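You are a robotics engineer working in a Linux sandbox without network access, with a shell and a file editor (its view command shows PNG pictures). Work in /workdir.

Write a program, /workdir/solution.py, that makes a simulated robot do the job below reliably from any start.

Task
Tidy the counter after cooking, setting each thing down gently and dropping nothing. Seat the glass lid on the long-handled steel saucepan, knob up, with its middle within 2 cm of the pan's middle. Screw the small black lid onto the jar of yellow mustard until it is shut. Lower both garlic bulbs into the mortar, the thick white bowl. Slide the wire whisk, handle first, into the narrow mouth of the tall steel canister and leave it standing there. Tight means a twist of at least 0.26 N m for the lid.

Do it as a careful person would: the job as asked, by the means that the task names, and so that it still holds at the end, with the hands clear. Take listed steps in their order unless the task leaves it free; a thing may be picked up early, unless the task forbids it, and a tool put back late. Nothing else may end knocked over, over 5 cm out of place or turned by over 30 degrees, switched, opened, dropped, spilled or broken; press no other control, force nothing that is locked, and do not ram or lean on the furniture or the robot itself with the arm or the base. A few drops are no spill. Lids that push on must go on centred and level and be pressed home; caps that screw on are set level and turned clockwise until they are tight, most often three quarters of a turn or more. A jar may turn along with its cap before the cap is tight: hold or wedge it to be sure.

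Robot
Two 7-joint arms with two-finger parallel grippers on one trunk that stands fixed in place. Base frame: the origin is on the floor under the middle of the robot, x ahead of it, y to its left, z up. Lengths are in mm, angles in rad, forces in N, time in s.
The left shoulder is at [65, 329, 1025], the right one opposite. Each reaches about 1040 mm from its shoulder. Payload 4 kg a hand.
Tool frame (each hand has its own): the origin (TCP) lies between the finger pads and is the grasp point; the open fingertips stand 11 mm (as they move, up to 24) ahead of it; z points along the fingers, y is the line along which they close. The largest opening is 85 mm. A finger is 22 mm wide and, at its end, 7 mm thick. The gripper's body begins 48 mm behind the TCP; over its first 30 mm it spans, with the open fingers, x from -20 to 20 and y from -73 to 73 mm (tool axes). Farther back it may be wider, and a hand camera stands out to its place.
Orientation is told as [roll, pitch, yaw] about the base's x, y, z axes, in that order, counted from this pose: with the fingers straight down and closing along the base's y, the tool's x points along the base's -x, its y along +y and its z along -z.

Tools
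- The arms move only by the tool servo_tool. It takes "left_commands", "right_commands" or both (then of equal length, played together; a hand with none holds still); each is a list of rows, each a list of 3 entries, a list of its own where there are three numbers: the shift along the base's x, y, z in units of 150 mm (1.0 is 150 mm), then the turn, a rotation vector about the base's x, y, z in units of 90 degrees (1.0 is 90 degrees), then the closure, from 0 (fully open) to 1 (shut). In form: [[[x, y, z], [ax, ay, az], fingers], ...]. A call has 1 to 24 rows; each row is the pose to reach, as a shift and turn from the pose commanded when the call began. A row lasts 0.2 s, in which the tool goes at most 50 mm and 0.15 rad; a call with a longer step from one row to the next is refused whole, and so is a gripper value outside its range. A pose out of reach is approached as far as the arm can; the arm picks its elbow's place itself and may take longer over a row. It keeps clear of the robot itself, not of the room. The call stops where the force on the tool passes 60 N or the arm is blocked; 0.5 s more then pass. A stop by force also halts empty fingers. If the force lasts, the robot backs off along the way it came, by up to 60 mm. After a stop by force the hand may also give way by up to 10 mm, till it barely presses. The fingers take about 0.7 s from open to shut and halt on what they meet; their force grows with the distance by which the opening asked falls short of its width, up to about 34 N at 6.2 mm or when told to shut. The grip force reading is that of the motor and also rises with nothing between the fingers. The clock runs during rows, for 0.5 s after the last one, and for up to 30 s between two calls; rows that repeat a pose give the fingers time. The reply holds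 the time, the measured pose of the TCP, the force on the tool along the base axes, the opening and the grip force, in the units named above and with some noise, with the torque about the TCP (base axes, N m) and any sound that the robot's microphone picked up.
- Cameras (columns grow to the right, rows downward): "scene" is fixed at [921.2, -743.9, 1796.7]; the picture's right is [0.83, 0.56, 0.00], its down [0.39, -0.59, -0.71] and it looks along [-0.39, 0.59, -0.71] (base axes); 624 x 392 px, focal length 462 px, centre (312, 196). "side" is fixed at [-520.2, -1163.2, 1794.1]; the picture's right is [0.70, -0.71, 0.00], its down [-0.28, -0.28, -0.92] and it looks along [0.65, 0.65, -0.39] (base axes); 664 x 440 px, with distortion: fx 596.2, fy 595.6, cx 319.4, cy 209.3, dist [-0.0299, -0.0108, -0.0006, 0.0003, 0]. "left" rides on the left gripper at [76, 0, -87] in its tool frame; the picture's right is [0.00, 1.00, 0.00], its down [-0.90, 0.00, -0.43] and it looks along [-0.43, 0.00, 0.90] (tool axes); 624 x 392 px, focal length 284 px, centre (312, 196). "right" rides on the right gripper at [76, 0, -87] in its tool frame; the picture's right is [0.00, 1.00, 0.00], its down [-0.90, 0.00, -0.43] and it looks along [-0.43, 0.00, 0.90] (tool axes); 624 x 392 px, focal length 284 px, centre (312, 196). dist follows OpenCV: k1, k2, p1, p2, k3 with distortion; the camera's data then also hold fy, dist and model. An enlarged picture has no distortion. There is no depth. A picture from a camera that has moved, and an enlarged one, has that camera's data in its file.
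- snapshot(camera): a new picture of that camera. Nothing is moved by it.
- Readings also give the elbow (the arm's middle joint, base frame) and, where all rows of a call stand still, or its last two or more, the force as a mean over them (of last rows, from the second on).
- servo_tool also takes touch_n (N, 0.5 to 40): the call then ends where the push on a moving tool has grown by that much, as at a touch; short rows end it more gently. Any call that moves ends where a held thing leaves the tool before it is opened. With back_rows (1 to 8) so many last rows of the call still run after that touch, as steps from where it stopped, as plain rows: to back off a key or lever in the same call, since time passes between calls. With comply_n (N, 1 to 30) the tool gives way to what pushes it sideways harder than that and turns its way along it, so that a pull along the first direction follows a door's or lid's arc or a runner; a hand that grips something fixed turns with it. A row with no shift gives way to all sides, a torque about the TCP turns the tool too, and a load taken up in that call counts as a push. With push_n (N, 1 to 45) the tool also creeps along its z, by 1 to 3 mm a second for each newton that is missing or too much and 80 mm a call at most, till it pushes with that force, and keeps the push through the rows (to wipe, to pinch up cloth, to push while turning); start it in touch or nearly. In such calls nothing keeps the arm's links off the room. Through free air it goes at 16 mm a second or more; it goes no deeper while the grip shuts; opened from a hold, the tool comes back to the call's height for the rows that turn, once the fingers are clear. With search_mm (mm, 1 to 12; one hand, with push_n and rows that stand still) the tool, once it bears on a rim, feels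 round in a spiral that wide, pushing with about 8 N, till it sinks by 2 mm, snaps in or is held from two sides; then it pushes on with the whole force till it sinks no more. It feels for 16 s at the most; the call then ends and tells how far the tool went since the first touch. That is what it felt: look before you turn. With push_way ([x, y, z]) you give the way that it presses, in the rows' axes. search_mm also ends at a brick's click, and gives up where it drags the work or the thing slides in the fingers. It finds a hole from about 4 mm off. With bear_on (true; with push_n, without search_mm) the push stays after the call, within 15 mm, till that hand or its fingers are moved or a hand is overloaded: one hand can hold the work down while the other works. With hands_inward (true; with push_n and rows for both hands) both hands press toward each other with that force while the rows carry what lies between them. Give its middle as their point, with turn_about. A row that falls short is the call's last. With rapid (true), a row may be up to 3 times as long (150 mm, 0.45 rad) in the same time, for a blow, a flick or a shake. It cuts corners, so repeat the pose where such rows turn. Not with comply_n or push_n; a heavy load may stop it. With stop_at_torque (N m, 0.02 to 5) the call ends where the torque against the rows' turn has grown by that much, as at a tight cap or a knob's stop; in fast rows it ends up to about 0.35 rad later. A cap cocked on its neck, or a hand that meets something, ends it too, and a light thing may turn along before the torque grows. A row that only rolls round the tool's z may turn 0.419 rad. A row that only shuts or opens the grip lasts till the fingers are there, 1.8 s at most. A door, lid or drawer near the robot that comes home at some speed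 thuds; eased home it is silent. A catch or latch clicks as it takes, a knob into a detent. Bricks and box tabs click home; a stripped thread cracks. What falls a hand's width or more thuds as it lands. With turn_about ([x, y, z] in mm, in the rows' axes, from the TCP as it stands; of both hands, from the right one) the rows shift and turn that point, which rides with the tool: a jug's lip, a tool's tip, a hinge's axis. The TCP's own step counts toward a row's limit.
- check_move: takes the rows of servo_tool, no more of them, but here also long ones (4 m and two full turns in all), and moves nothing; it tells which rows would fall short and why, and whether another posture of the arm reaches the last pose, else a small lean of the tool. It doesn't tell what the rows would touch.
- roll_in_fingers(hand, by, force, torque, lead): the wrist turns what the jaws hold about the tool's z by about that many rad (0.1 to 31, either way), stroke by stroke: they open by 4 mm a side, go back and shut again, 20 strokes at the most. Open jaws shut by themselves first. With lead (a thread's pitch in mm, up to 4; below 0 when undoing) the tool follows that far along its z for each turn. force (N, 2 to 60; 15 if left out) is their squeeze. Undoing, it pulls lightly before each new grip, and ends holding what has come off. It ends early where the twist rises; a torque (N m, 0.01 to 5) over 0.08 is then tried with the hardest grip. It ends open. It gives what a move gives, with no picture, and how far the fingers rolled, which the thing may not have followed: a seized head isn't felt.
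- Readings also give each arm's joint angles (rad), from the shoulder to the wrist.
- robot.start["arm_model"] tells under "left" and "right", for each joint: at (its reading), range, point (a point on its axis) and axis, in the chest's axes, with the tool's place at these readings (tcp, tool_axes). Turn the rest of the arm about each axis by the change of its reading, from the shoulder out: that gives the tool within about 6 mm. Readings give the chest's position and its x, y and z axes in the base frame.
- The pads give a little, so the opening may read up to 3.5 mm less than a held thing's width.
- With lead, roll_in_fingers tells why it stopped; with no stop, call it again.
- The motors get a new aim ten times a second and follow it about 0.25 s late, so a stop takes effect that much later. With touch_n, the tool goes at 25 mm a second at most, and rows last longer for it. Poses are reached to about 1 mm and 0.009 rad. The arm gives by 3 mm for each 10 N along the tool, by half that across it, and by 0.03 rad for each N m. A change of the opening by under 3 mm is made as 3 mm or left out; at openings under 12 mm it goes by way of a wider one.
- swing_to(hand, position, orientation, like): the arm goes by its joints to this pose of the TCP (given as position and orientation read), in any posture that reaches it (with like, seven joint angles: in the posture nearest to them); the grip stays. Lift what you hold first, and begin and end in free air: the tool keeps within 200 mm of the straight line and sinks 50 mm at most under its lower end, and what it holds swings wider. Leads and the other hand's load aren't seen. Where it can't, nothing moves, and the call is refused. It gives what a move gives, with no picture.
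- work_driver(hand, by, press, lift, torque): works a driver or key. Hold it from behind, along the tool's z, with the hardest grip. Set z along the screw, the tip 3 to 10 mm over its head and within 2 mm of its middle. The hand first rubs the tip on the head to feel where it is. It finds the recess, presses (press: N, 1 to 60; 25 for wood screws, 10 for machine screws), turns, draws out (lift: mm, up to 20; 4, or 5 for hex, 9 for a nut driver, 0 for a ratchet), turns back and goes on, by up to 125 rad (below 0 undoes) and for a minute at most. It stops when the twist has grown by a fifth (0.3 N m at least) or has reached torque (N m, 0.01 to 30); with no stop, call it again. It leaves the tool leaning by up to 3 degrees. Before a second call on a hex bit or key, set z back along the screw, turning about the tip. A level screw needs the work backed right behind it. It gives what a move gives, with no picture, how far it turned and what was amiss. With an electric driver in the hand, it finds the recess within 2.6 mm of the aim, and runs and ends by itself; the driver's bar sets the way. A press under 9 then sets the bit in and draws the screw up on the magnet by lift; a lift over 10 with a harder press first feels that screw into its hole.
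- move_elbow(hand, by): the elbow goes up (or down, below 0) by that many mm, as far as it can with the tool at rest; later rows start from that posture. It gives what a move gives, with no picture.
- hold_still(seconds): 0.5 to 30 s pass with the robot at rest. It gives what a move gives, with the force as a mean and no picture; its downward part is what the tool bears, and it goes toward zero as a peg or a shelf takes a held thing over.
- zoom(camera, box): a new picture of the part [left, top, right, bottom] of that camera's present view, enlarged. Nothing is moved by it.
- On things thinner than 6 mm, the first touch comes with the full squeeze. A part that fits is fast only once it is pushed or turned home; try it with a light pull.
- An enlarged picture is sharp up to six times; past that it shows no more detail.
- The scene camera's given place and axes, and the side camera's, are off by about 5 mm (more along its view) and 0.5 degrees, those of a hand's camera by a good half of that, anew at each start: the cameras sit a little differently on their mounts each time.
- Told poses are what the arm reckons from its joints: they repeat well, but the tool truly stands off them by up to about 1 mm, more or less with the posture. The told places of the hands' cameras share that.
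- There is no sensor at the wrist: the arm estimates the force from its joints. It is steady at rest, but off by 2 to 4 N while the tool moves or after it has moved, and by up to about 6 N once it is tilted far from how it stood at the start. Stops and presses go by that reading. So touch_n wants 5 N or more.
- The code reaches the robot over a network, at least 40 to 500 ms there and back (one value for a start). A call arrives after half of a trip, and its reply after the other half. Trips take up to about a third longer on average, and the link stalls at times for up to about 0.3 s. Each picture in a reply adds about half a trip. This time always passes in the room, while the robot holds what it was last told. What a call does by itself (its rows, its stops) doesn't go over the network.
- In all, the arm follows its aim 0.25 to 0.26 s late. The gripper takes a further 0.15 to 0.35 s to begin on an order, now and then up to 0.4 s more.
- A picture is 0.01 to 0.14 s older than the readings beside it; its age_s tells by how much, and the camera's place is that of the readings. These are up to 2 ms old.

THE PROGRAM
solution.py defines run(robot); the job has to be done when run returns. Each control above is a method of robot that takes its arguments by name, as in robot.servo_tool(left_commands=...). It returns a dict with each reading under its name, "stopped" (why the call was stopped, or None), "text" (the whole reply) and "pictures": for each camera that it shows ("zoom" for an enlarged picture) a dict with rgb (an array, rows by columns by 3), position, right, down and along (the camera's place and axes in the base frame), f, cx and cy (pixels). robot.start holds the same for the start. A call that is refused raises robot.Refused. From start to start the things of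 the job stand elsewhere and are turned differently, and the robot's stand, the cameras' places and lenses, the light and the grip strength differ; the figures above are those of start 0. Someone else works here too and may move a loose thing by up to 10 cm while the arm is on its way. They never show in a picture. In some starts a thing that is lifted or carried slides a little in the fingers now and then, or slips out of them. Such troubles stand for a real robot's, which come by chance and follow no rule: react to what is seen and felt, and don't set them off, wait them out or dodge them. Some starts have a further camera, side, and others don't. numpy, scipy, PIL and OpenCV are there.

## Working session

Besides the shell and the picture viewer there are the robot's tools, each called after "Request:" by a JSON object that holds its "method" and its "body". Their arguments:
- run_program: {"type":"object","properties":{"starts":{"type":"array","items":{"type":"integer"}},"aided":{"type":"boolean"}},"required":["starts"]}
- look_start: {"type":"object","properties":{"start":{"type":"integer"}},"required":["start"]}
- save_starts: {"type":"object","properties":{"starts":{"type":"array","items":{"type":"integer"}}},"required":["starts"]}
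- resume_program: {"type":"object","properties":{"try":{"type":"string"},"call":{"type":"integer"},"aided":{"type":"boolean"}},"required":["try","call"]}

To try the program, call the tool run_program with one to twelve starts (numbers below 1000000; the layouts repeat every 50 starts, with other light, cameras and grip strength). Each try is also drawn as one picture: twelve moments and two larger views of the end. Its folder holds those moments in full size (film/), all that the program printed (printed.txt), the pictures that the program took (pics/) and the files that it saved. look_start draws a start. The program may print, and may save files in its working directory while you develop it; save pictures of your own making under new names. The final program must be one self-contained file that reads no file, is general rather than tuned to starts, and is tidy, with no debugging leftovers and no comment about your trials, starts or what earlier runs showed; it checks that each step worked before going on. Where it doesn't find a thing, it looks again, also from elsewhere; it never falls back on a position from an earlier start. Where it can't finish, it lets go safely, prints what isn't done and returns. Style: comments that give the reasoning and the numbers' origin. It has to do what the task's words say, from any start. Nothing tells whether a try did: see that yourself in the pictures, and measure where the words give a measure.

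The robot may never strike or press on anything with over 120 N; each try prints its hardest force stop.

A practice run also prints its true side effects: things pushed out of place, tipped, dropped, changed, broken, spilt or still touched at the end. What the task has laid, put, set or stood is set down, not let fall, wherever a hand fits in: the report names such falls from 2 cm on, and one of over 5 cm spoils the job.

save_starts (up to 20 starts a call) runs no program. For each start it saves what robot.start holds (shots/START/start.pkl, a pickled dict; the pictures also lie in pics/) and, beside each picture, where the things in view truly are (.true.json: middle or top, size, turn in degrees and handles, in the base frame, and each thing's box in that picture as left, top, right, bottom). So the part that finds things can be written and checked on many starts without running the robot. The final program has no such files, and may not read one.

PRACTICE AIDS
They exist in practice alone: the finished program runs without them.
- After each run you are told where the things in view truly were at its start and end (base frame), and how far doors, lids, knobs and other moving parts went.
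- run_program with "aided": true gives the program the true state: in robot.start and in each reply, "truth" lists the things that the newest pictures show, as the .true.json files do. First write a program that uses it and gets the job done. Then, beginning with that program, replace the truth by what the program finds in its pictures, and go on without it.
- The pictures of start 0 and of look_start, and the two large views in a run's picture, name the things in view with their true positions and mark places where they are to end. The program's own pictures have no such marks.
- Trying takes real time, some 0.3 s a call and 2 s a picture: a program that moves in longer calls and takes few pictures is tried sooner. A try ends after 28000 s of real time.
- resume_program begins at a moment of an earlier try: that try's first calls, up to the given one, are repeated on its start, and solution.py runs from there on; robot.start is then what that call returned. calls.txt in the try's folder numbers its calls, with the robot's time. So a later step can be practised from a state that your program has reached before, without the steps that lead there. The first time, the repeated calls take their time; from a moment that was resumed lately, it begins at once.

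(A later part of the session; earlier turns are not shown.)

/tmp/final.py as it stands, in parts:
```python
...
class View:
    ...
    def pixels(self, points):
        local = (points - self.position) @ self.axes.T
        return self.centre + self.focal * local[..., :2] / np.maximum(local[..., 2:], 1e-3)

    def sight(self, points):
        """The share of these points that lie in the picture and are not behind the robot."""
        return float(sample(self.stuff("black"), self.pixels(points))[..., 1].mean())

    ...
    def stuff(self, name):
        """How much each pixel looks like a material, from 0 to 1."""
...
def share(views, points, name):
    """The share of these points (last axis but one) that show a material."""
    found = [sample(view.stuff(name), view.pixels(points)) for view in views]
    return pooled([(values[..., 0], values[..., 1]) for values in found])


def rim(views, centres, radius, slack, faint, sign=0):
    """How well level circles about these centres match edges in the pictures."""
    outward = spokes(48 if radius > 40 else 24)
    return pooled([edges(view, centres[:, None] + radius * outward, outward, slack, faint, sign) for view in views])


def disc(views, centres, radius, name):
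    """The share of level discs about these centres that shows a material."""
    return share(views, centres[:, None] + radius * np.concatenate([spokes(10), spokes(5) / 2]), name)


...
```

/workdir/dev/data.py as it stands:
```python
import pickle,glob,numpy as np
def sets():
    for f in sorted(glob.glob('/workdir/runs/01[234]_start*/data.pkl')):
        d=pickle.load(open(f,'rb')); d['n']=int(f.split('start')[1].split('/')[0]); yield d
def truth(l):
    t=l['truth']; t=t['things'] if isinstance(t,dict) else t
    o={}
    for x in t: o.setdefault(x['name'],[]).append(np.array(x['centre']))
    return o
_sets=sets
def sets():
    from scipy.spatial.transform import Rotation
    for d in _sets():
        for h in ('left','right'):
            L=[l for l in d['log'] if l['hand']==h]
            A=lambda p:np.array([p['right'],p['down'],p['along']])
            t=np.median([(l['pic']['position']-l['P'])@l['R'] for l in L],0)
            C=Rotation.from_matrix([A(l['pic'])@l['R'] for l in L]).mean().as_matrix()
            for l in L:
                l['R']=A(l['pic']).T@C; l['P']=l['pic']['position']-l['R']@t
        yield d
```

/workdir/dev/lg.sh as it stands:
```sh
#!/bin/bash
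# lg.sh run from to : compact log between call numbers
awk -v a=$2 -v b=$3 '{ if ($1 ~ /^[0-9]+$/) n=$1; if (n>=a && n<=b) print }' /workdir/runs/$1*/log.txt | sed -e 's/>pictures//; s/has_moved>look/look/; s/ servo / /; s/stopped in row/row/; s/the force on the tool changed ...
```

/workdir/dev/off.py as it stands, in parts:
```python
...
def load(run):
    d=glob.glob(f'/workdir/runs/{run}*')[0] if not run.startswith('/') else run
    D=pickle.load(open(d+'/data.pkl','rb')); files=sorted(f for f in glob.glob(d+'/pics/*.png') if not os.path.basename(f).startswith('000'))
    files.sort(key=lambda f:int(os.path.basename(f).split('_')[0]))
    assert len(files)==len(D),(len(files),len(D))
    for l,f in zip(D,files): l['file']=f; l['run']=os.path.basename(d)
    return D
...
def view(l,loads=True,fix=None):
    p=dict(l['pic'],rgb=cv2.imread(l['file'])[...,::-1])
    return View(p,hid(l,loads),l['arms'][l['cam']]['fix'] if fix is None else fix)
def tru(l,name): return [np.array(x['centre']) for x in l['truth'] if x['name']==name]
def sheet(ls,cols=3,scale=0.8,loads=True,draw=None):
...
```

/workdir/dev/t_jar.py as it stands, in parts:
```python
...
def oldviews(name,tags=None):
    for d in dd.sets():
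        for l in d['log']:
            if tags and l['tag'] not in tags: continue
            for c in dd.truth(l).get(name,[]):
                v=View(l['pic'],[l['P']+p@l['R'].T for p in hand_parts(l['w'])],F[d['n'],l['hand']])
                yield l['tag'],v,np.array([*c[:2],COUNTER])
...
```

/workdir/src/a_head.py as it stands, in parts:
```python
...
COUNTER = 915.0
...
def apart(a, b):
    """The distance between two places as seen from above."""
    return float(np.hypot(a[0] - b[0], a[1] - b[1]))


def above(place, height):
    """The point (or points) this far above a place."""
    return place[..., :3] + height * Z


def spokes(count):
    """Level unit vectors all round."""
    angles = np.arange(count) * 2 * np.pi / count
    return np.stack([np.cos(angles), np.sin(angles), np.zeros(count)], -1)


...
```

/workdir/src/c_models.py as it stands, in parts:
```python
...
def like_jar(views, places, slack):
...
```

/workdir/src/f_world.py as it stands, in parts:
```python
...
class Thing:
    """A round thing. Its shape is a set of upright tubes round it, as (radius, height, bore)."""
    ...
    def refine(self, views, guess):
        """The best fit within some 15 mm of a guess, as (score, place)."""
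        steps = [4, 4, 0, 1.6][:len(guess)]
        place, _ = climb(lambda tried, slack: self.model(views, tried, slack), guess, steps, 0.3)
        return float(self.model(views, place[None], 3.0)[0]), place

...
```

View /tmp/m1.png

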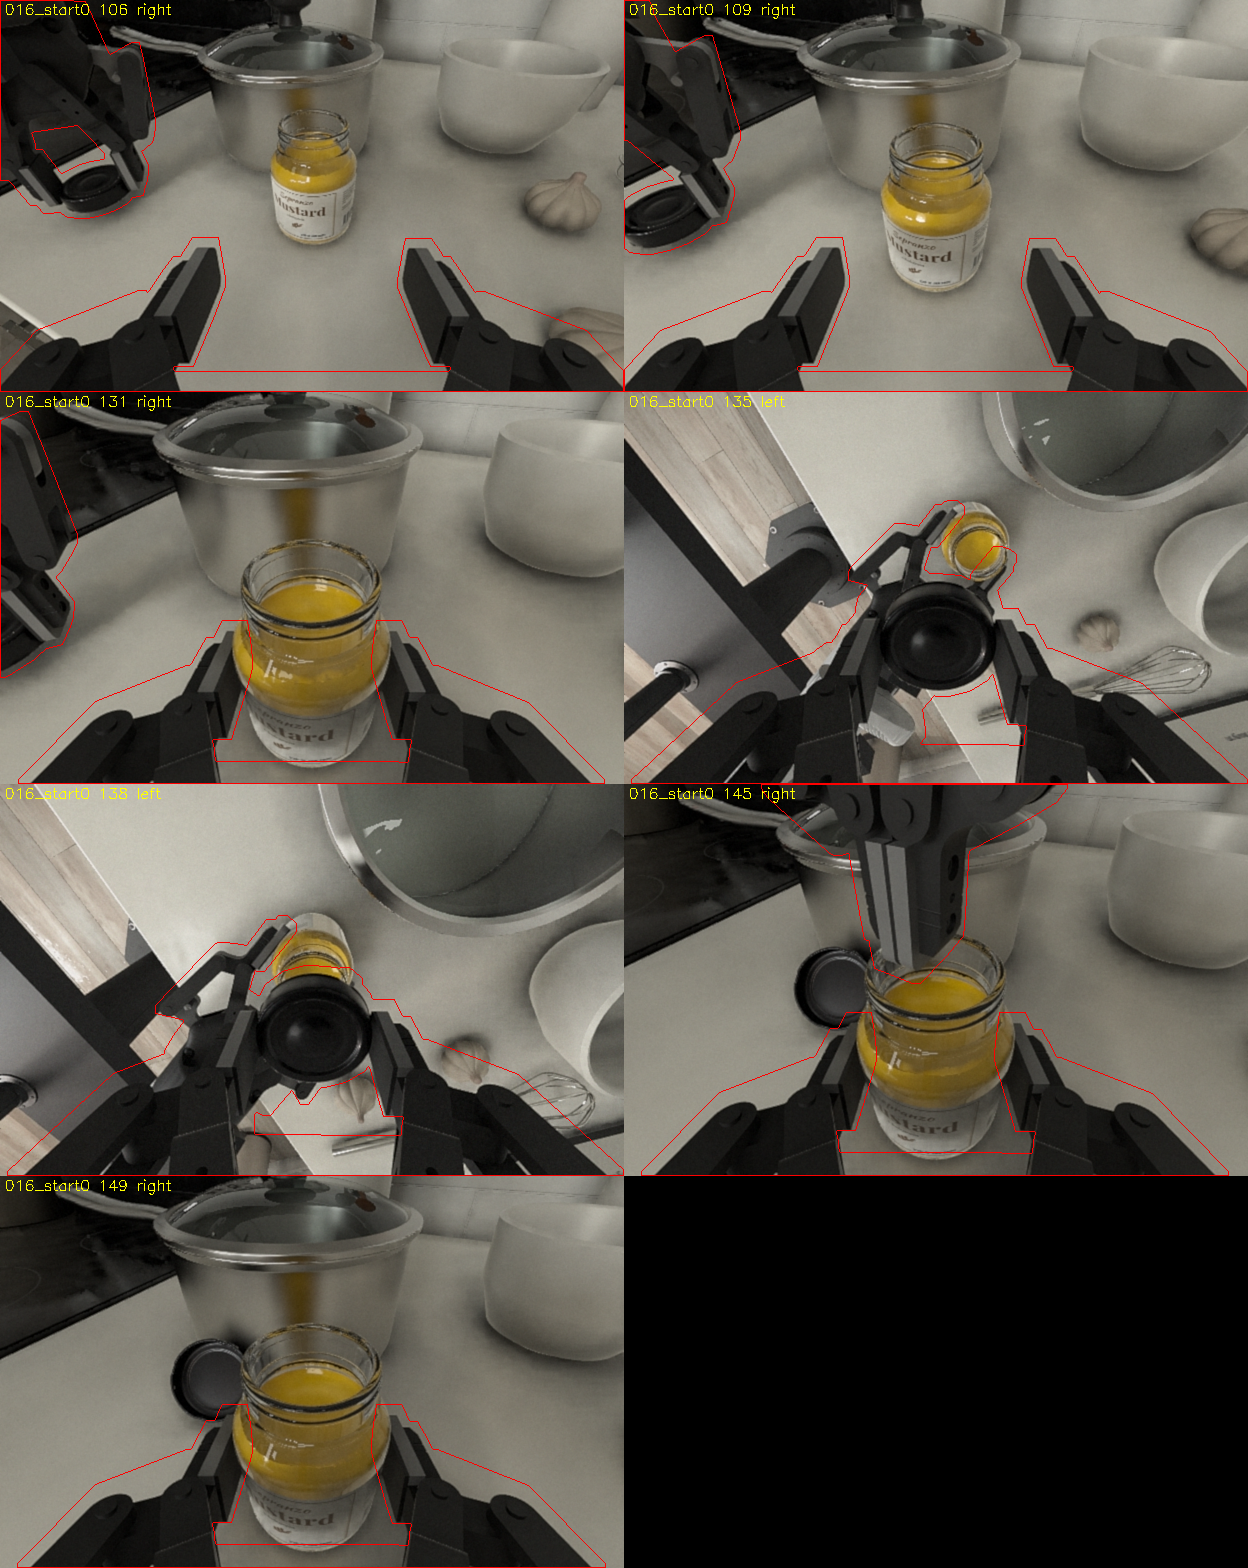

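```bash
cd /workdir; ls runs/016_start1; cat runs/016_start1/printed.txt | head; dev/lg.sh 016_start4 56 90 200 | cut -c1-200; echo; dev/lg.sh 016_start9 28 50 200 | grep -v PIC
```

```text
calls.txt
data.pkl
film
film.png
log.txt
pics
printed.txt
solution.py
Trying again: the whisk is not to be seen.
Trying again: there is no room to grip the whisk.
Not done: the whisk does not stand in the canister.
56 PIC left grip>look 
       jar[668 58]0.89[0.5 0.2] garlic[591 8]0.89[-1.0 0.8] garlic[525 59]0.90[0.8 1.2]
57 t125 L set_aside>pick>grip>move [570.4 20.9 976.5 -30.8 30.2 -0.2] w68.6 F[1 -1 -0] q[0.4 0.4 -0.2 1.7 0.1 0.5 -0.1]   
58 t127 L pick>grip>feel>creep [584.7 11.2 945.8 -31.3 29.8 -0.0] w68.6 F[1 -1 1] q[0.4 0.5 -0.1 1.7 0.2 0.4 -0.1]   
59 t129 L set_aside>pick>grip>open_to [584.7 11.1 946.5 -31.3 29.9 0.1] w45.9 F[1 -1 1] q[0.5 0.5 -0.1 1.7 0.2 0.4 -0.1]   
60 t131 L close_jar>set_aside>pick>move [584.6 11.2 966.0 -31.3 29.9 0.1] w45.9 F[1 -1 0] q[0.4 0.5 -0.1 1.6 0.2 0.5 -0.1]   
61 t137 L close_jar>set_aside>travel [585.1 359.3 1064.2 3.2 30.1 0.4] w45.9 F[0 -2 1] q[-0.0 0.2 0.1 1.7 -0.0 0.7 0.0]   
62 t139 L close_jar>set_aside>travel [584.6 360.3 976.2 3.1 30.2 -0.1] w45.9 F[1 -1 0] q[-0.0 0.3 0.0 1.9 -0.0 0.4 0.0]   
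63 t140 L close_jar>set_aside>set_down>move [584.8 358.6 968.1 3.1 30.0 0.3] w45.9 F[-0 -3 -0] q[-0.0 0.3 0.1 1.9 -0.0 0.4 0.0]   
64 t143 L set_aside>set_down>feel>creep [585.2 359.2 946.9 3.0 30.1 -0.1] w45.9 F[-0 -2 1] q[-0.0 0.3 0.0 2.0 -0.0 0.3 0.1] STOP row 14 (left hand): touch
   rests 0.8
65 t145 L close_jar>set_aside>release>open_to [585.2 359.3 946.8 3.0 30.1 -0.1] w62.4 F[0 -2 0] q[-0.0 0.3 0.0 2.0 -0.0 0.3 0.1]   
66 t147 L close_jar>set_aside>release>move [534.7 356.7 1033.4 3.0 30.2 -0.1] w62.4 F[0 -2 -1] q[-0.0 0.1 0.0 1.9 -0.0 0.6 0.0]   
68 PIC left set_aside>look 
       black lid[552 162]0.69[2.5 1.5] garlic[593 360]0.95[-2.2 2.0]
   HOLD 25 [-24 24 0]
69 t154 L set_aside>pick>grip>travel [475.6 87.3 1032.9 -30.0 29.9 0.2] w62.4 F[0 -0 2] q[0.3 0.1 -0.2 1.9 0.1 0.6 -0.1]   
70 t155 L set_aside>pick>grip>open_to [475.7 87.3 1032.9 -30.0 29.9 0.2] w68.3 F[0 0 2] q[0.3 0.1 -0.2 1.9 0.1 0.6 -0.1]   
72 PIC left grip>look 
       black lid[552 162]0.86[2.5 1.5] garlic[523 59]0.69[-1.0 1.0]
73 t158 L set_aside>pick>grip>move [495.5 75.4 988.8 -30.3 29.9 -0.2] w68.3 F[1 -2 1] q[0.3 0.2 -0.2 1.9 0.1 0.4 -0.1]   
75 PIC left grip>look 
       black lid[552 162]0.83[2.5 1.5] garlic[524 58]0.74[0.5 0.5]
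76 t161 L set_aside>pick>grip>move [503.3 70.8 976.9 -30.3 30.1 0.1] w68.3 F[0 -2 1] q[0.4 0.3 -0.2 1.9 0.1 0.4 -0.1]   
77 t164 L pick>grip>feel>creep [518.7 62.0 945.6 -30.3 30.0 0.1] w68.3 F[0 -1 1] q[0.4 0.3 -0.2 1.9 0.2 0.3 -0.2]   
78 t166 L set_aside>pick>grip>open_to [518.6 61.7 945.6 -30.6 29.8 -0.1] w46.9 F[0 -2 0] q[0.4 0.4 -0.2 1.9 0.2 0.3 -0.2]   
79 t167 L close_jar>set_aside>pick>move [519.0 62.1 965.4 -30.5 29.8 -0.1] w46.9 F[1 -1 -1] q[0.4 0.3 -0.2 1.9 0.2 0.4 -0.1]   
80 t173 L close_jar>set_aside>travel [584.1 359.2 1032.1 3.2 30.3 0.3] w46.9 F[1 -1 1] q[-0.0 0.2 0.0 1.8 -0.0 0.6 0.0]   
81 t175 L close_jar>set_aside>travel [585.6 359.7 987.9 3.2 31.2 0.0] w46.9 F[-3 -2 17] q[-0.1 0.3 0.0 1.9 -0.0 0.4 0.0]   
   TROUBLE ('the left hand did not get there: out of reach',) close_jar>set_aside>travel>_ti
83 t182 L let_go>travel [517.1 61.1 1007.5 -30.4 28.5 0.0] w46.9 F[0 -2 -1] q[0.4 0.3 -0.2 1.8 0.1 0.6 -0.1]   
84 t183 L let_go>travel [516.9 60.7 973.7 -30.4 28.5 0.0] w46.9 F[0 -0 1] q[0.4 0.3 -0.2 1.9 0.2 0.5 -0.1]   
   TROUBLE ('the left hand did not get there: out of reach',) let_go>travel>_ti
Traceback (most recent call last):
  File "solution.py", line 1247, in run
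    step(kitchen)
    ~~~~^^^^^^^^^
  File "solution.py", line 1043, in close_jar
    set_aside(kitchen, in_the_way[0], way)
    ~~~~~~~~~^^^^^^^^^^^^^^^^^^^^^^^^^^^^^
  File "solution.py", line 1028, in set_aside
    kitchen.travel(arm, shifted(pose, 30 * Z))
    ~~~~~~~~~~~~~~^^^^^^^^^^^^^^^^^^^^^^^^^^^^
  File "solution.py", line 801, in travel
    return arm.follow(eased(start, path[0], speed=30) + eased(*path) + eased(path[-1], goal, speed=30))
           ~~~~~~~~~~^^^^^^^^^^^^^^^^^^^^^^^^^^^^^^^^^^^^^^^^^^^^^^^^^^^^^^^^^^^^^^^^^^^^^^^^^^^^^^^^^^
  File "solution.py", line 530, in follow
    raise Trouble(f"the {self.name} hand did not get there: {stopped or 'out of reach'}")
<run_path>.Trouble: the left hand did not get there: out of reach

During handling of the above exception, another exception occurred:

Traceback (most recent call last):
  File "solution.py", line 1319, in run
    try: _run(robot)
         ~~~~^^^^^^^
  File "solution.py", line 1253, in run
    kitchen.let_go(arm)
    ~~~~~~~~~~~~~~^^^^^
  File "solution.py", line 886, in let_go
    self.travel(arm, shifted(arm.taken_at, 40 * Z))
    ~~~~~~~~~~~^^^^^^^^^^^^^^^^^^^^^^^^^^^^^^^^^^^^
  File "solution.py", line 801, in travel
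    return arm.follow(eased(start, path[0], speed=30) + eased(*path) + eased(path[-1], goal, speed=30))
           ~~~~~~~~~~^^^^^^^^^^^^^^^^^^^^^^^^^^^^^^^^^^^^^^^^^^^^^^^^^^^^^^^^^^^^^^^^^^^^^^^^^^^^^^^^^^
  File "solution.py", line 530, in follow
    raise Trouble(f"the {self.name} hand did not get there: {stopped or 'out of reach'}")
<run_path>.Trouble: the left hand did not get there: out of reach

cpu 17.626589711

28 t74 L seat_glass_lid>pick>grip>open_to [533.3 359.4 977.1 3.6 34.2 0.3] w40.7 F[-1 2 3] q[-0.0 0.2 0.1 2.1 -0.0 0.3 0.0]   
29 t76 L seat_glass_lid>pick>move [532.8 359.3 996.9 3.6 33.9 0.3] w40.7 F[-2 2 -3] q[-0.0 0.1 0.1 2.1 -0.0 0.3 0.0]   
30 t81 L seat_glass_lid>travel [714.1 270.9 1122.6 -5.1 34.1 -0.2] w40.7 F[-1 1 -2] q[0.1 0.4 -0.0 1.2 -0.0 0.9 0.0]   
31 t86 R seat_glass_lid>travel [600.7 63.8 1161.0 59.6 51.9 -0.2] w85.0 F[-0 2 0] q[0.2 0.4 -0.3 1.4 -0.6 0.7 1.0]   
       saucepan[720 270]0.67[0.5 -0.2] jar[627 2]0.78[-1.2 -0.2] mortar[814 84]0.78[-1.8 1.8] garlic[635 93]1.02[-3.0 -0.8]
34 t89 L seat_glass_lid>set_down>move [714.9 270.6 1085.4 -5.5 33.8 0.2] w39.9 F[-1 -0 -1] q[0.1 0.4 -0.0 1.3 0.0 0.8 0.0]   
35 t92 L seat_glass_lid>set_down>feel>creep [713.8 269.9 1075.2 -5.5 34.3 0.3] w39.9 F[-2 -1 1] q[0.1 0.4 -0.0 1.4 0.0 0.7 0.0] STOP row 9 (left hand): touch
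36 t94 L seat_glass_lid>set_down>feel>move [715.7 270.7 1078.2 -5.0 33.3 -0.1] w39.9 F[-1 0 -2] q[0.1 0.4 -0.0 1.3 0.0 0.8 -0.0]   
37 t96 L seat_glass_lid>set_down>feel>creep [714.9 269.1 1075.2 -4.9 33.6 0.2] w39.9 F[-2 -1 -1] q[0.1 0.4 0.0 1.4 0.0 0.8 -0.0] STOP row 6 (left hand): touch
   rests 12.1
   TROUBLE ('the glass lid did not come to rest on the saucepan',) seat_glass_lid>_ti
39 t102 L let_go>travel [534.6 360.6 1016.8 3.3 34.2 0.1] w39.7 F[-0 0 -1] q[-0.0 0.1 0.0 2.1 -0.0 0.4 0.0]   
40 t104 L let_go>set_down>move [533.2 359.6 1000.9 3.7 34.3 0.5] w39.3 F[0 -1 4] q[-0.0 0.1 0.1 2.1 0.0 0.3 -0.0]   
41 t105 L let_go>set_down>feel>creep [532.4 359.3 1000.5 3.8 34.0 0.8] w39.3 F[0 1 1] q[0.0 0.1 0.1 2.1 0.0 0.3 -0.0] STOP row 4 (left hand): touch
42 t106 L let_go>set_down>feel>move [534.1 359.3 1004.3 3.8 34.2 0.2] w39.3 F[0 -1 -2] q[-0.0 0.1 0.1 2.1 -0.0 0.4 0.0]   
43 t108 L let_go>set_down>feel>creep [533.9 359.9 1001.1 3.8 34.1 0.3] w39.3 F[0 -1 -1] q[-0.0 0.1 0.1 2.1 -0.0 0.3 0.0] STOP row 4 (left hand): touch
   rests 24.0
44 t109 L let_go>release>open_to [534.1 359.7 1001.3 3.7 34.2 0.2] w55.6 F[1 -1 1] q[-0.0 0.1 0.1 2.1 -0.0 0.3 0.0]   
45 t111 L let_go>release>move [505.3 356.8 1042.3 3.7 34.2 0.2] w55.6 F[0 0 2] q[-0.0 -0.0 0.1 2.1 0.0 0.5 -0.0]   
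46 t115 L let_go>park>travel [430.8 420.7 1286.0 0.0 42.0 -0.2] w55.6 F[-2 1 1] q[-0.0 -0.3 0.3 1.6 -0.1 1.2 0.3]   
47 t116 L let_go>park>open_to [430.8 420.7 1284.9 0.0 42.0 -0.2] w85.0 F[-2 1 1] q[-0.0 -0.3 0.3 1.6 -0.1 1.2 0.3]   
49 t123 R let_go>park>travel [430.1 -420.0 1285.1 0.0 42.3 0.0] w85.0 F[0 2 0] q[-0.2 -0.3 0.2 1.6 -0.2 1.2 0.4]   
50 t124 R let_go>park>open_to [430.1 -419.9 1285.1 0.0 42.3 -0.0] w85.0 F[0 2 0] q[-0.2 -0.3 0.2 1.6 -0.2 1.2 0.4]   
```

```bash
cd /workdir; dev/lg.sh 016_start1 96 140 220 | grep -v PIC; dev/lg.sh 016_start1 0 20 400 | grep -v PIC | tail -5
```

```text
97 t223 L close_jar>let_go>park>travel [429.6 419.8 1285.6 -0.2 41.7 -0.2] w74.8 F[-1 1 -1] q[-0.2 -0.3 0.2 1.6 -0.2 1.2 0.4]   
98 t224 L close_jar>let_go>park>open_to [429.7 419.8 1285.6 -0.2 41.7 -0.1] w85.0 F[-1 1 -1] q[-0.2 -0.3 0.2 1.6 -0.2 1.2 0.4]   
99 t226 R close_jar>move [690.3 136.1 959.3 24.9 75.2 -0.1] w59.2 F[-1 -0 3] q[0.5 0.9 -0.4 1.7 -0.5 -0.9 0.6]   
100 t227 R close_jar>release>open_to [690.4 136.1 959.2 24.9 75.2 -0.1] w80.0 F[-0 -1 2] q[0.5 0.9 -0.4 1.7 -0.5 -0.9 0.6]   
101 t229 R close_jar>release>move [620.0 103.5 979.7 24.9 75.2 -0.1] w80.0 F[1 -1 2] q[0.5 0.8 -0.4 1.9 -0.5 -1.0 0.5]   
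102 t235 R grip>travel>park>travel [600.6 -200.4 1265.3 15.0 91.7 0.0] w80.0 F[0 -0 2] q[-0.1 -0.0 -0.3 2.2 0.1 -0.7 -0.1]   
103 t241 R swing grip>travel>park>swing [430.0 -420.2 1285.1 -0.2 42.2 -0.2] w80.0 F[1 -2 1] q[-0.1 -0.3 0.2 1.6 -0.2 1.2 0.4]   
104 t242 R grip>travel>park>open_to [430.0 -420.2 1285.3 -0.1 42.0 0.0] w84.8 F[1 -2 1] q[-0.1 -0.3 0.2 1.6 -0.2 1.2 0.4]   
105 t247 L stow_garlic>pick>grip>travel [677.9 -18.6 1037.7 -29.3 30.1 0.2] w85.0 F[0 2 -2] q[0.4 0.6 -0.3 1.1 0.2 0.9 -0.1]   
106 t249 L stow_garlic>pick>grip>travel [679.0 -21.3 1032.7 -29.3 30.1 0.2] w85.0 F[-2 3 -1] q[0.4 0.7 -0.3 1.1 0.2 0.9 -0.2]   
107 t250 L stow_garlic>pick>grip>open_to [679.0 -21.3 1032.7 -29.3 30.1 0.2] w68.4 F[-2 3 -1] q[0.4 0.7 -0.3 1.1 0.2 0.9 -0.2]   
       garlic[731 -48]1.11[-1.2 2.0] garlic[615 24]0.98[-1.0 2.2]
110 t253 L stow_garlic>pick>grip>move [702.1 -32.2 988.3 -29.3 29.7 -0.2] w68.4 F[-1 1 -1] q[0.4 0.7 -0.3 1.1 0.3 0.8 -0.1]   
       garlic[731 -48]1.15[-1.2 2.2]
113 t256 L stow_garlic>pick>grip>move [709.6 -35.8 976.9 -29.4 30.4 -0.0] w68.4 F[0 0 -1] q[0.4 0.8 -0.3 1.1 0.3 0.8 -0.2]   
114 t258 L pick>grip>feel>creep [725.1 -44.8 945.2 -29.4 29.9 0.2] w68.4 F[0 0 -1] q[0.4 0.8 -0.2 1.0 0.3 0.8 -0.2]   
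115 t260 L stow_garlic>pick>grip>open_to [724.9 -44.4 946.2 -29.4 30.0 0.2] w46.4 F[1 1 -3] q[0.4 0.8 -0.2 1.0 0.3 0.8 -0.2]   
116 t262 L stow_garlic>pick>move [724.7 -43.8 965.5 -29.4 30.0 0.2] w46.4 F[1 0 -2] q[0.4 0.8 -0.2 1.0 0.3 0.8 -0.1]   
117 t266 L stow_garlic>travel [827.4 60.4 1059.6 -19.7 49.5 -0.2] w46.4 F[-1 -1 -3] q[0.2 0.7 -0.2 1.1 0.2 0.4 -0.2]   
       mortar[920 28]0.73[0.2 0.5]
       mortar[920 28]0.74[0.2 0.8]
122 t272 L stow_garlic>move [932.8 23.6 1052.6 -19.3 50.6 0.1] w46.4 F[-1 0 -2] q[0.3 1.1 -0.2 0.4 0.2 0.8 -0.1]   
125 t275 L stow_garlic>move [935.2 22.3 1038.3 -19.2 49.6 0.1] w46.4 F[0 1 -3] q[0.3 1.1 -0.2 0.3 0.2 0.8 -0.1]   
126 t280 L stow_garlic>feel>creep [934.5 22.9 1000.0 -19.1 50.0 -0.1] w46.4 F[-1 -1 -2] q[0.3 1.1 -0.2 0.5 0.2 0.7 -0.1]   
127 t282 L stow_garlic>release>open_to [934.5 22.9 1000.0 -19.1 50.0 -0.1] w56.4 F[-1 -1 -2] q[0.3 1.1 -0.2 0.5 0.2 0.7 -0.1]   
128 t283 L stow_garlic>release>move [933.9 22.5 1050.3 -19.1 50.0 -0.1] w56.4 F[2 2 -2] q[0.3 1.1 -0.2 0.3 0.2 0.8 -0.1]   
129 t287 L stow_garlic>travel [828.1 60.8 1058.9 -19.5 50.3 -0.1] w56.4 F[1 0 -0] q[0.2 0.7 -0.2 1.1 0.3 0.4 -0.2]   
       mortar[920 28]0.77[0.2 0.8]
   inside ['[32 -4 0]'] [[616.0, 22.0, 937.0], [954.0, 23.0, 967.0]] [[920.0, 27.0, 960.0]]
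132 t293 L stow_garlic>pick>grip>travel [565.0 51.4 1032.1 -29.1 29.8 -0.1] w56.4 F[-1 0 -2] q[0.3 0.3 -0.3 1.6 0.2 0.7 -0.2]   
133 t294 L stow_garlic>pick>grip>open_to [565.2 51.4 1032.6 -29.1 29.8 -0.1] w68.4 F[-1 1 -2] q[0.3 0.3 -0.3 1.6 0.2 0.7 -0.2]   
       jar[700 139]0.56[1.2 -1.0] garlic[614 23]0.94[-1.8 1.2]
136 t297 L stow_garlic>pick>grip>move [585.8 38.0 988.9 -28.7 29.8 0.3] w68.4 F[-1 2 -1] q[0.3 0.4 -0.3 1.6 0.3 0.6 -0.2]   
       garlic[616 24]1.04[-0.5 1.5]
139 t299 L stow_garlic>pick>grip>move [593.9 35.6 976.1 -28.7 30.1 -0.2] w68.4 F[-0 1 -0] q[0.3 0.5 -0.3 1.6 0.3 0.5 -0.2]   
140 t302 L pick>grip>feel>creep [609.2 26.3 946.1 -29.3 30.2 0.1] w68.4 F[-1 -1 -1] q[0.3 0.5 -0.2 1.6 0.3 0.5 -0.2]   
10 t31 L survey>travel>park>open_to [429.5 420.0 1285.0 -0.2 42.2 0.3] w85.0 F[-0 2 -2] q[-0.0 -0.3 0.3 1.6 -0.1 1.1 0.3]   
11 t34 R survey>travel [519.8 -140.3 1290.8 10.1 45.2 -0.2] w85.0 F[1 -3 2] q[0.1 -0.0 -0.4 1.4 0.3 1.0 -0.4]   
14 t39 R survey>travel [520.0 -380.4 1289.4 0.3 44.9 0.1] w85.0 F[1 -2 1] q[-0.1 -0.1 0.1 1.5 -0.1 1.0 0.2]   
17 t56 R survey>inspect>travel [480.9 -607.4 1098.1 -33.5 24.7 0.3] w85.0 F[1 -2 1] q[-0.3 0.2 0.3 1.6 -0.1 0.9 0.1]   
       
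```

```bash
cd /workdir; dev/lg.sh 016_start9 26 56 200 | grep PIC; cat > /tmp/a.py <<'E'
exec(open('dev/off.py').read())
D=load('016_start9')
for l in D:
    if 20<=l['n']<=90:
        print(l['n'],l['cam'],[(x['centre'],x['tilt']) for x in l['truth'] if x['name']=='saucepan lid'])
ls=[l for l in D if 30<=l['n']<=56]
sheet(ls,cols=2,scale=1.0)
E
python3 /tmp/a.py; ls runs/016_start9/film; head -50 runs/016_start9/calls.txt | tail -25 | cut -c1-200
```

```text
33 PIC right seat_glass_lid>look [('saucepan lid', '[-15 3 34]', 7)]
53 PIC left survey 
56 PIC left survey 
22 left [([540.0, 360.0, 944.0], 0)]
25 left [([540.0, 360.0, 944.0], 0)]
33 right [([720.0, 267.0, 1086.0], 7)]
53 left [([534.0, 356.0, 944.0], 0)]
56 left [([534.0, 356.0, 944.0], 0)]
61 right [([534.0, 356.0, 944.0], 0)]
64 right [([534.0, 356.0, 944.0], 0)]
70 left [([534.0, 356.0, 944.0], 0)]
73 left [([534.0, 356.0, 944.0], 0)]
81 right [([719.0, 270.0, 1090.0], 1)]
87 left [([721.0, 270.0, 1030.0], 0)]
00_0s.png
01_33s.png
02_64s.png
03_92s.png
04_115s.png
05_154s.png
06_204s.png
07_258s.png
08_322s.png
09_407s.png
10_511s.png
11_623s.png
26 70.0 s servo_tool
27 72.4 s servo_tool
28 74.5 s servo_tool
29 76.3 s servo_tool
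30 80.7 s servo_tool
31 86.2 s servo_tool
32 87.4 s hold_still
33 87.5 s snapshot
34 89.2 s servo_tool
35 91.7 s servo_tool
36 94.0 s servo_tool
37 95.8 s servo_tool
38 97.0 s hold_still
39 102.2 s servo_tool
40 103.5 s servo_tool
41 105.0 s servo_tool
42 106.3 s servo_tool
43 107.8 s servo_tool
44 109.3 s servo_tool
45 111.2 s servo_tool
46 114.7 s servo_tool
47 116.2 s servo_tool
48 117.4 s hold_still
49 122.9 s servo_tool
50 123.8 s servo_tool
```

View /tmp/m1.png

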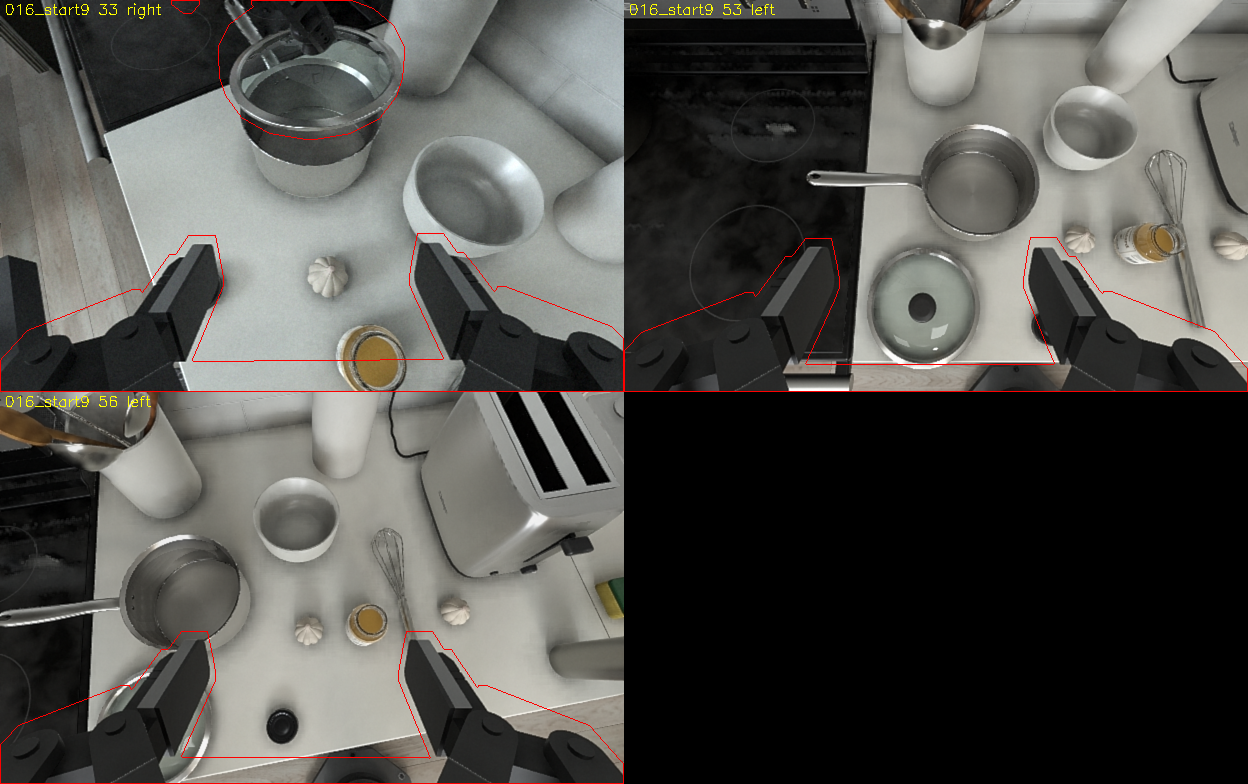

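```bash
cd /workdir; cat > /tmp/a.py <<'E'
exec(open('dev/off.py').read())
for run in ('016_start0','016_start1','016_start9'):
  for l in load(run):
    if l['cam']=='right' and l['arms']['right']['pose'][4]>70 and tru(l,'mustard jar') and 'whisk' not in l['where']:
        t=tru(l,'mustard jar')[0]; p=np.array([[t[0],t[1],COUNTER]]); v=[view(l)]; s=3
        lip=above(p,84)
        d=np.linalg.norm(l['arms']['right']['pose'][:2]-t[:2])
        comps=[disc(v, above(p, 62), 16, "mustard"), share(v, above(p, 56)[:, None] + 38 * spokes(16), "mustard"), rim(v, lip, 22.8 + s / 4, s, 0.05, +1), rim(v, lip, 20.3 - s / 4, s, 0.05, -1), rim(v, above(p, 54), 29, s, 0.05, +1), like_jar(v,p,3)]
        sc,q=Thing('j',like_jar).refine(v,p[0])
        print(run[4:],l['n'],round(d),np.round(np.ravel(comps),2),round(sc,2),np.round(q-p[0],1)[:2])
E
python3 /tmp/a.py; cat dev/t_jar.py | head -30
```

```text
start0 106 105 [0.98 0.04 0.21 0.1  0.39 0.49] 0.51 [-2.2 -1.5]
start0 109 58 [0.96 0.14 0.24 0.22 0.42 0.49] 0.59 [2.8 0.5]
start0 114 102 [0.99 0.04 0.27 0.16 0.37 0.52] 0.53 [-2.2 -1.5]
start0 117 59 [0.95 0.12 0.26 0.24 0.43 0.51] 0.57 [2.5 0.5]
start0 122 101 [0.96 0.02 0.22 0.1  0.29 0.47] 0.47 [-3. -2.]
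start0 125 60 [0.96 0.13 0.26 0.14 0.42 0.48] 0.57 [2.8 0.5]
start0 131 10 [0.85 0.04 0.43 0.64 0.42 0.72] 0.81 [1.  0.2]
start0 145 10 [0.84 0.01 0.21 0.71 0.41 0.69] 0.72 [0.5 0.2]
start0 149 10 [0.85 0.02 0.21 0.58 0.37 0.63] 0.65 [0.2 0.2]
start1 70 105 [0.87 0.   0.21 0.01 0.47 0.51] 0.65 [-3.8 -1.5]
start1 73 61 [0.81 0.   0.25 0.15 0.41 0.54] 0.62 [-3. -1.]
start1 79 11 [0.83 0.   0.45 0.7  0.48 0.79] 0.8 [0.2 0.8]
start1 91 10 [0.08 0.   0.22 0.11 0.15 0.05] 0.2 [-12.5  -3.2]
start1 95 11 [0.05 0.   0.32 0.12 0.2  0.03] 0.2 [-13.5  -3. ]
start9 110 106 [0.52 0.11 0.22 0.22 0.3  0.32] 0.38 [-1.2  0.2]
start9 112 106 [0.55 0.11 0.22 0.24 0.29 0.34] 0.4 [-1.   0.2]
start9 166 106 [0.54 0.11 0.23 0.23 0.21 0.32] 0.41 [-1.8  0.5]
start9 168 106 [0.53 0.11 0.28 0.25 0.22 0.33] 0.4 [-1.2  0.5]
exec(open('/workdir/dev/off.py').read())
sys.path.insert(0,'/workdir/dev')
import data as dd
F=pickle.load(open('/workdir/dev/fix.pkl','rb'))
def oldviews(name,tags=None):
    for d in dd.sets():
        for l in d['log']:
            if tags and l['tag'] not in tags: continue
            for c in dd.truth(l).get(name,[]):
                v=View(l['pic'],[l['P']+p@l['R'].T for p in hand_parts(l['w'])],F[d['n'],l['hand']])
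                yield l['tag'],v,np.array([*c[:2],COUNTER])
if __name__=='__main__':
    S=[(t,v,c) for t,v,c in oldviews('mustard jar') if v.sight(above(c,70)+30*spokes(12))>0.9 and apart(v.position,c)<330]
    for l in load('015'):
        if l['n']<230 and tru(l,'mustard jar'):
            v=view(l); c=np.array([650,90,915.])
            if v.sight(above(c,70)+30*spokes(12))>0.9 and apart(v.position,c)<330: S.append(('side' if l['n'] in(164,166,220,222) else 'new',v,c))
    el=np.array([np.degrees(np.arctan2(v.position[2]-c[2]-70,apart(v.position,c))) for t,v,c in S]); print(len(S),np.histogram(el,[0,35,50,60,70,90])[0])
    G=[el<35,(el>=35)&(el<60),el>=60]
    # which circles are edges at the true place?
    for sign in ():
        print('sign',sign)
        for h in (54,60,66,70,74,78,81,84,87):
            row=[]
            for r in (18,20,22,24,26,28,30):
                x=np.array([rim([v],above(c,h)[None],r,2,0.05,sign)[0] for t,v,c in S]); row.append('/'.join(f'{10*x[g].mean():2.0f}' for g in G))
            print(h,'  '.join(row))
        break
    def mk(hf,rf,hn,ro,ri,w,wb,ra=38):
        def m(views,places,slack):
```

```bash
cd /workdir; cat > /tmp/a.py <<'E'
exec(open('dev/off.py').read())
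ims=[]
for run,ns in (('016_start0',(106,109)),('016_start1',(70,73)),('016_start9',(110,))),:
    pass
E
cat > /tmp/a.py <<'E'
exec(open('dev/off.py').read())
ims=[]
for run,n in (('016_start0',106),('016_start1',73),('016_start9',110),('016_start1',95)):
    l=[l for l in load(run) if l['n']==n][0]; v=view(l); t=tru(l,'mustard jar')[0]; p=np.array([t[0],t[1],COUNTER])
    im=cv2.imread(l['file']); c=v.pixels(above(p,50)).astype(int); r=70 if n!=95 else 130
    m=(v.stuff('mustard')[...,0]*255).astype(np.uint8)
    row=[]
    for a in (im,cv2.cvtColor(m,cv2.COLOR_GRAY2BGR)):
        a=np.pad(a,((150,150),(150,150),(0,0)))[c[1]+150-r:c[1]+150+r,c[0]+150-r:c[0]+150+r]; a=cv2.resize(a,(350,350),interpolation=cv2.INTER_CUBIC)
        if len(row):
            for h,rad,col in ((84,22.8,(0,255,0)),(62,16,(0,0,255)),(54,29,(255,0,0)),(0,28,(255,0,255))):
                for q in (v.pixels(above(p,h)+rad*spokes(32))-c+r)*350/2/r: cv2.circle(a,(int(q[0]),int(q[1])),1,col,-1)
        row.append(a)
    ims.append(np.vstack(row))
cv2.imwrite('/tmp/m1.png',np.hstack(ims))
E
python3 /tmp/a.py
```

```text
(no output)
```

View /tmp/m1.png

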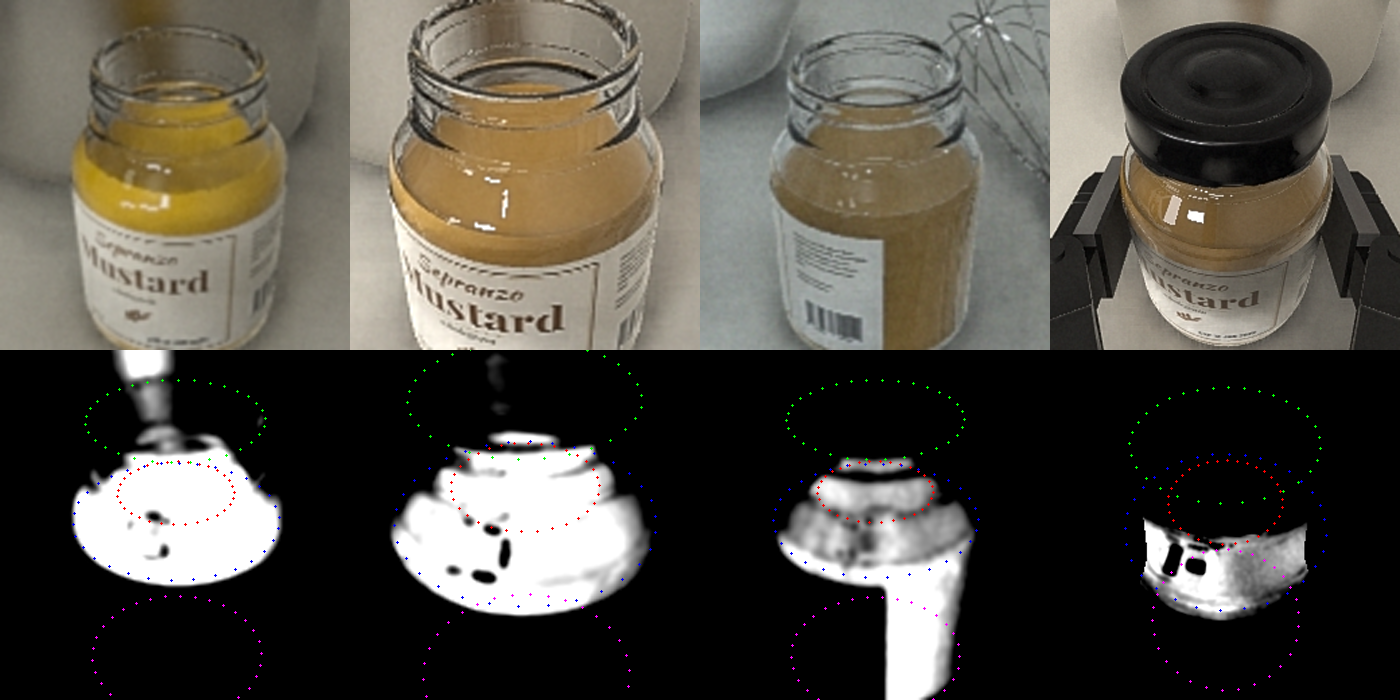

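```bash
cd /workdir; cat > dev/t_jar2.py <<'E'
exec(open('/workdir/dev/t_jar.py').read().split("if __name__")[0])
S=[(t,v,c) for t,v,c in oldviews('mustard jar') if v.sight(above(c,70)+30*spokes(12))>0.9 and apart(v.position,c)<330]
for run in ('016_start0','016_start1','016_start9','016_start4'):
  for l in load(run):
    if tru(l,'mustard jar') and 'whisk' not in l['where'] and not (run[-1]=='1' and l['n']>80):
        t=tru(l,'mustard jar')[0]; c=np.array([t[0],t[1],COUNTER]); v=view(l)
        if v.sight(above(c,70)+20*spokes(12))>0.9 and apart(v.position,c)<330: S.append(('held' if apart(l['arms'][l['cam']]['pose'],c)<15 and l['cam']=='right' else 'x',v,c))
el=np.array([np.degrees(np.arctan2(v.position[2]-c[2]-70,apart(v.position,c))) for t,v,c in S]); held=np.array([t=='held' for t,v,c in S])
G=[(el<36)&~held,(el>=36)&(el<60)&~held,el>=60,held]; print([g.sum() for g in G])
def setmask(a,b):
    for t,v,c in S: v.layers['mustard']=np.dstack([np.clip((np.minimum(v.warmth,v.yellow)-a)/b,0,1)*v.clear,v.clear]).astype(np.float32)
def test(name,m):
    R=[Thing('j',m).refine(v and [v],c+[3,-3,0]) for t,v,c in S]; sc=np.array([r[0] for r in R]); e=np.array([apart(r[1],s[2]) for r,s in zip(R,S)])
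    print(name,' | '.join(f'{np.percentile(sc[g],3):.2f} {np.median(sc[g]):.2f} e{np.median(e[g]):.1f} {np.percentile(e[g],95):.1f}' for g in G))
def mk(hf=62,rf=16,a=0.3,b=0.3,ra=38,ha=56,ring=0):
    def m(views,places,slack):
        slack, lip = max(slack, 2), above(places, 84)
        filling = np.minimum(disc(views, above(places, hf), rf, "mustard") / 0.75, 1)
        around = share(views, above(places, ha)[:, None] + ra * spokes(16), "mustard")
        glass = (rim(views, lip, 22.8 + slack / 4, slack, 0.05, +1) + rim(views, lip, 20.3 - slack / 4, slack, 0.05, -1) + rim(views, above(places, 54), 29, slack, 0.05, +1))
        return filling * (1 - around) * (a + b*glass)
    return m
if __name__=='__main__':
    test('old',like_jar)
    setmask(0.12,0.13); test('mask',like_jar)
    for kw in (dict(hf=58,rf=20),dict(hf=56,rf=24),dict(hf=56,rf=24,a=0.45,b=0.25),dict(hf=56,rf=24,a=0.45,b=0.25,ra=34),dict(hf=56,rf=24,a=0.45,b=0.25,ra=35,ha=60),dict(hf=58,rf=22,a=0.45,b=0.25,ra=36,ha=58)):
        test(str(kw),mk(**kw))
E
time python3 dev/t_jar2.py
```

```text
[np.int64(12), np.int64(62), np.int64(82), np.int64(3)]
old 0.38 0.52 e2.7 3.8 | 0.72 0.90 e2.0 3.6 | 0.78 0.98 e1.3 3.5 | 0.66 0.80 e0.8 1.0
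mask 0.46 0.54 e2.7 3.7 | 0.72 0.89 e2.0 3.6 | 0.78 0.98 e1.3 3.5 | 0.64 0.79 e0.8 1.4
{'hf': 58, 'rf': 20} 0.46 0.54 e2.7 3.7 | 0.72 0.89 e2.0 3.6 | 0.78 0.97 e1.3 3.5 | 0.64 0.78 e1.3 1.5
{'hf': 56, 'rf': 24} 0.46 0.54 e2.7 3.7 | 0.72 0.89 e2.0 3.5 | 0.51 0.82 e1.5 4.1 | 0.64 0.79 e0.8 1.4
{'hf': 56, 'rf': 24, 'a': 0.45, 'b': 0.25} 0.56 0.62 e2.2 3.7 | 0.80 0.93 e2.0 3.5 | 0.53 0.87 e1.8 6.2 | 0.73 0.86 e0.8 1.4
{'hf': 56, 'rf': 24, 'a': 0.45, 'b': 0.25, 'ra': 34} 0.51 0.59 e2.6 3.1 | 0.78 0.93 e2.0 3.5 | 0.51 0.86 e1.6 5.8 | 0.55 0.62 e1.0 1.7
{'hf': 56, 'rf': 24, 'a': 0.45, 'b': 0.25, 'ra': 35, 'ha': 60} 0.55 0.57 e4.2 5.3 | 0.74 0.89 e2.0 3.7 | 0.53 0.86 e1.6 5.8 | 0.75 0.87 e0.8 0.8
{'hf': 58, 'rf': 22, 'a': 0.45, 'b': 0.25, 'ra': 36, 'ha': 58} 0.56 0.61 e2.7 3.8 | 0.78 0.93 e2.0 3.6 | 0.58 0.89 e1.8 7.0 | 0.74 0.87 e0.8 1.2
real	0m18.391s
user	0m14.897s
sys	0m3.401s
```

```bash
cd /workdir; grep -n SURVEY runs/016_start1/log.txt | cut -c1-420; cat > /tmp/a.py <<'E'
exec(open('dev/off.py').read())
D=load('016_start1')
ls=[l for l in D if 'survey' in l['where'] or 'inspect' in l['where']]
print([(l['n'],l['cam']) for l in ls])
print([x for x in D[2]['truth'] if x['name'] in('whisk','mortar','toaster')])
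sheet([ls[1],ls[2],ls[3],ls[4]],cols=2,scale=1.0)
E
python3 /tmp/a.py
```

```text
24:   SURVEY edge 534.0 [('toaster', '[909 -307 915]', 0.0), ('glass lid', '[638 308 915]', 0.24), ('saucepan', '[819 220 915]', 0.14), ('canister', '[650 -390 915]', 0.0), ('black lid', '[598 109 915]', 0.92), ('jar', '[698 141 915]', 0.65), ('mortar', '[918 29 915]', 0.0), ('whisk', None, 0.37), ('garlic', '[728 -49 915]', 0.94), ('garlic', '[615 24 915]', 0.77)]
190:   SURVEY edge 534.0 [('toaster', '[909 -308 915]', 1.0), ('saucepan', '[828 223 915]', 0.0), ('canister', '[650 -391 915]', 0.0), ('jar', '[698 141 915]', 0.0), ('mortar', '[917 32 915]', 0.44), ('whisk', '[984 -230 915 4]', 0.5)]
[(5, 'left'), (8, 'left'), (13, 'right'), (16, 'right'), (19, 'right'), (21, 'right'), (26, 'left'), (52, 'left'), (165, 'left'), (168, 'left'), (173, 'right'), (176, 'right'), (181, 'left'), (184, 'left'), (190, 'right'), (192, 'right'), (194, 'right')]
[{'name': 'mortar', 'centre': [920.0, 27.0, 960.0], 'size': [140.0, 136.0, 91.0], 'yaw': 15.0, 'tilt': 0, 'foot_top_z': [915.0, 1006.0]}, {'name': 'whisk', 'centre': [748.0, -123.0, 932.0], 'size': [54.0, 54.0, 294.0], 'yaw': 101.0, 'tilt': 86, 'foot_top_z': [887.0, 978.0]}]
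```

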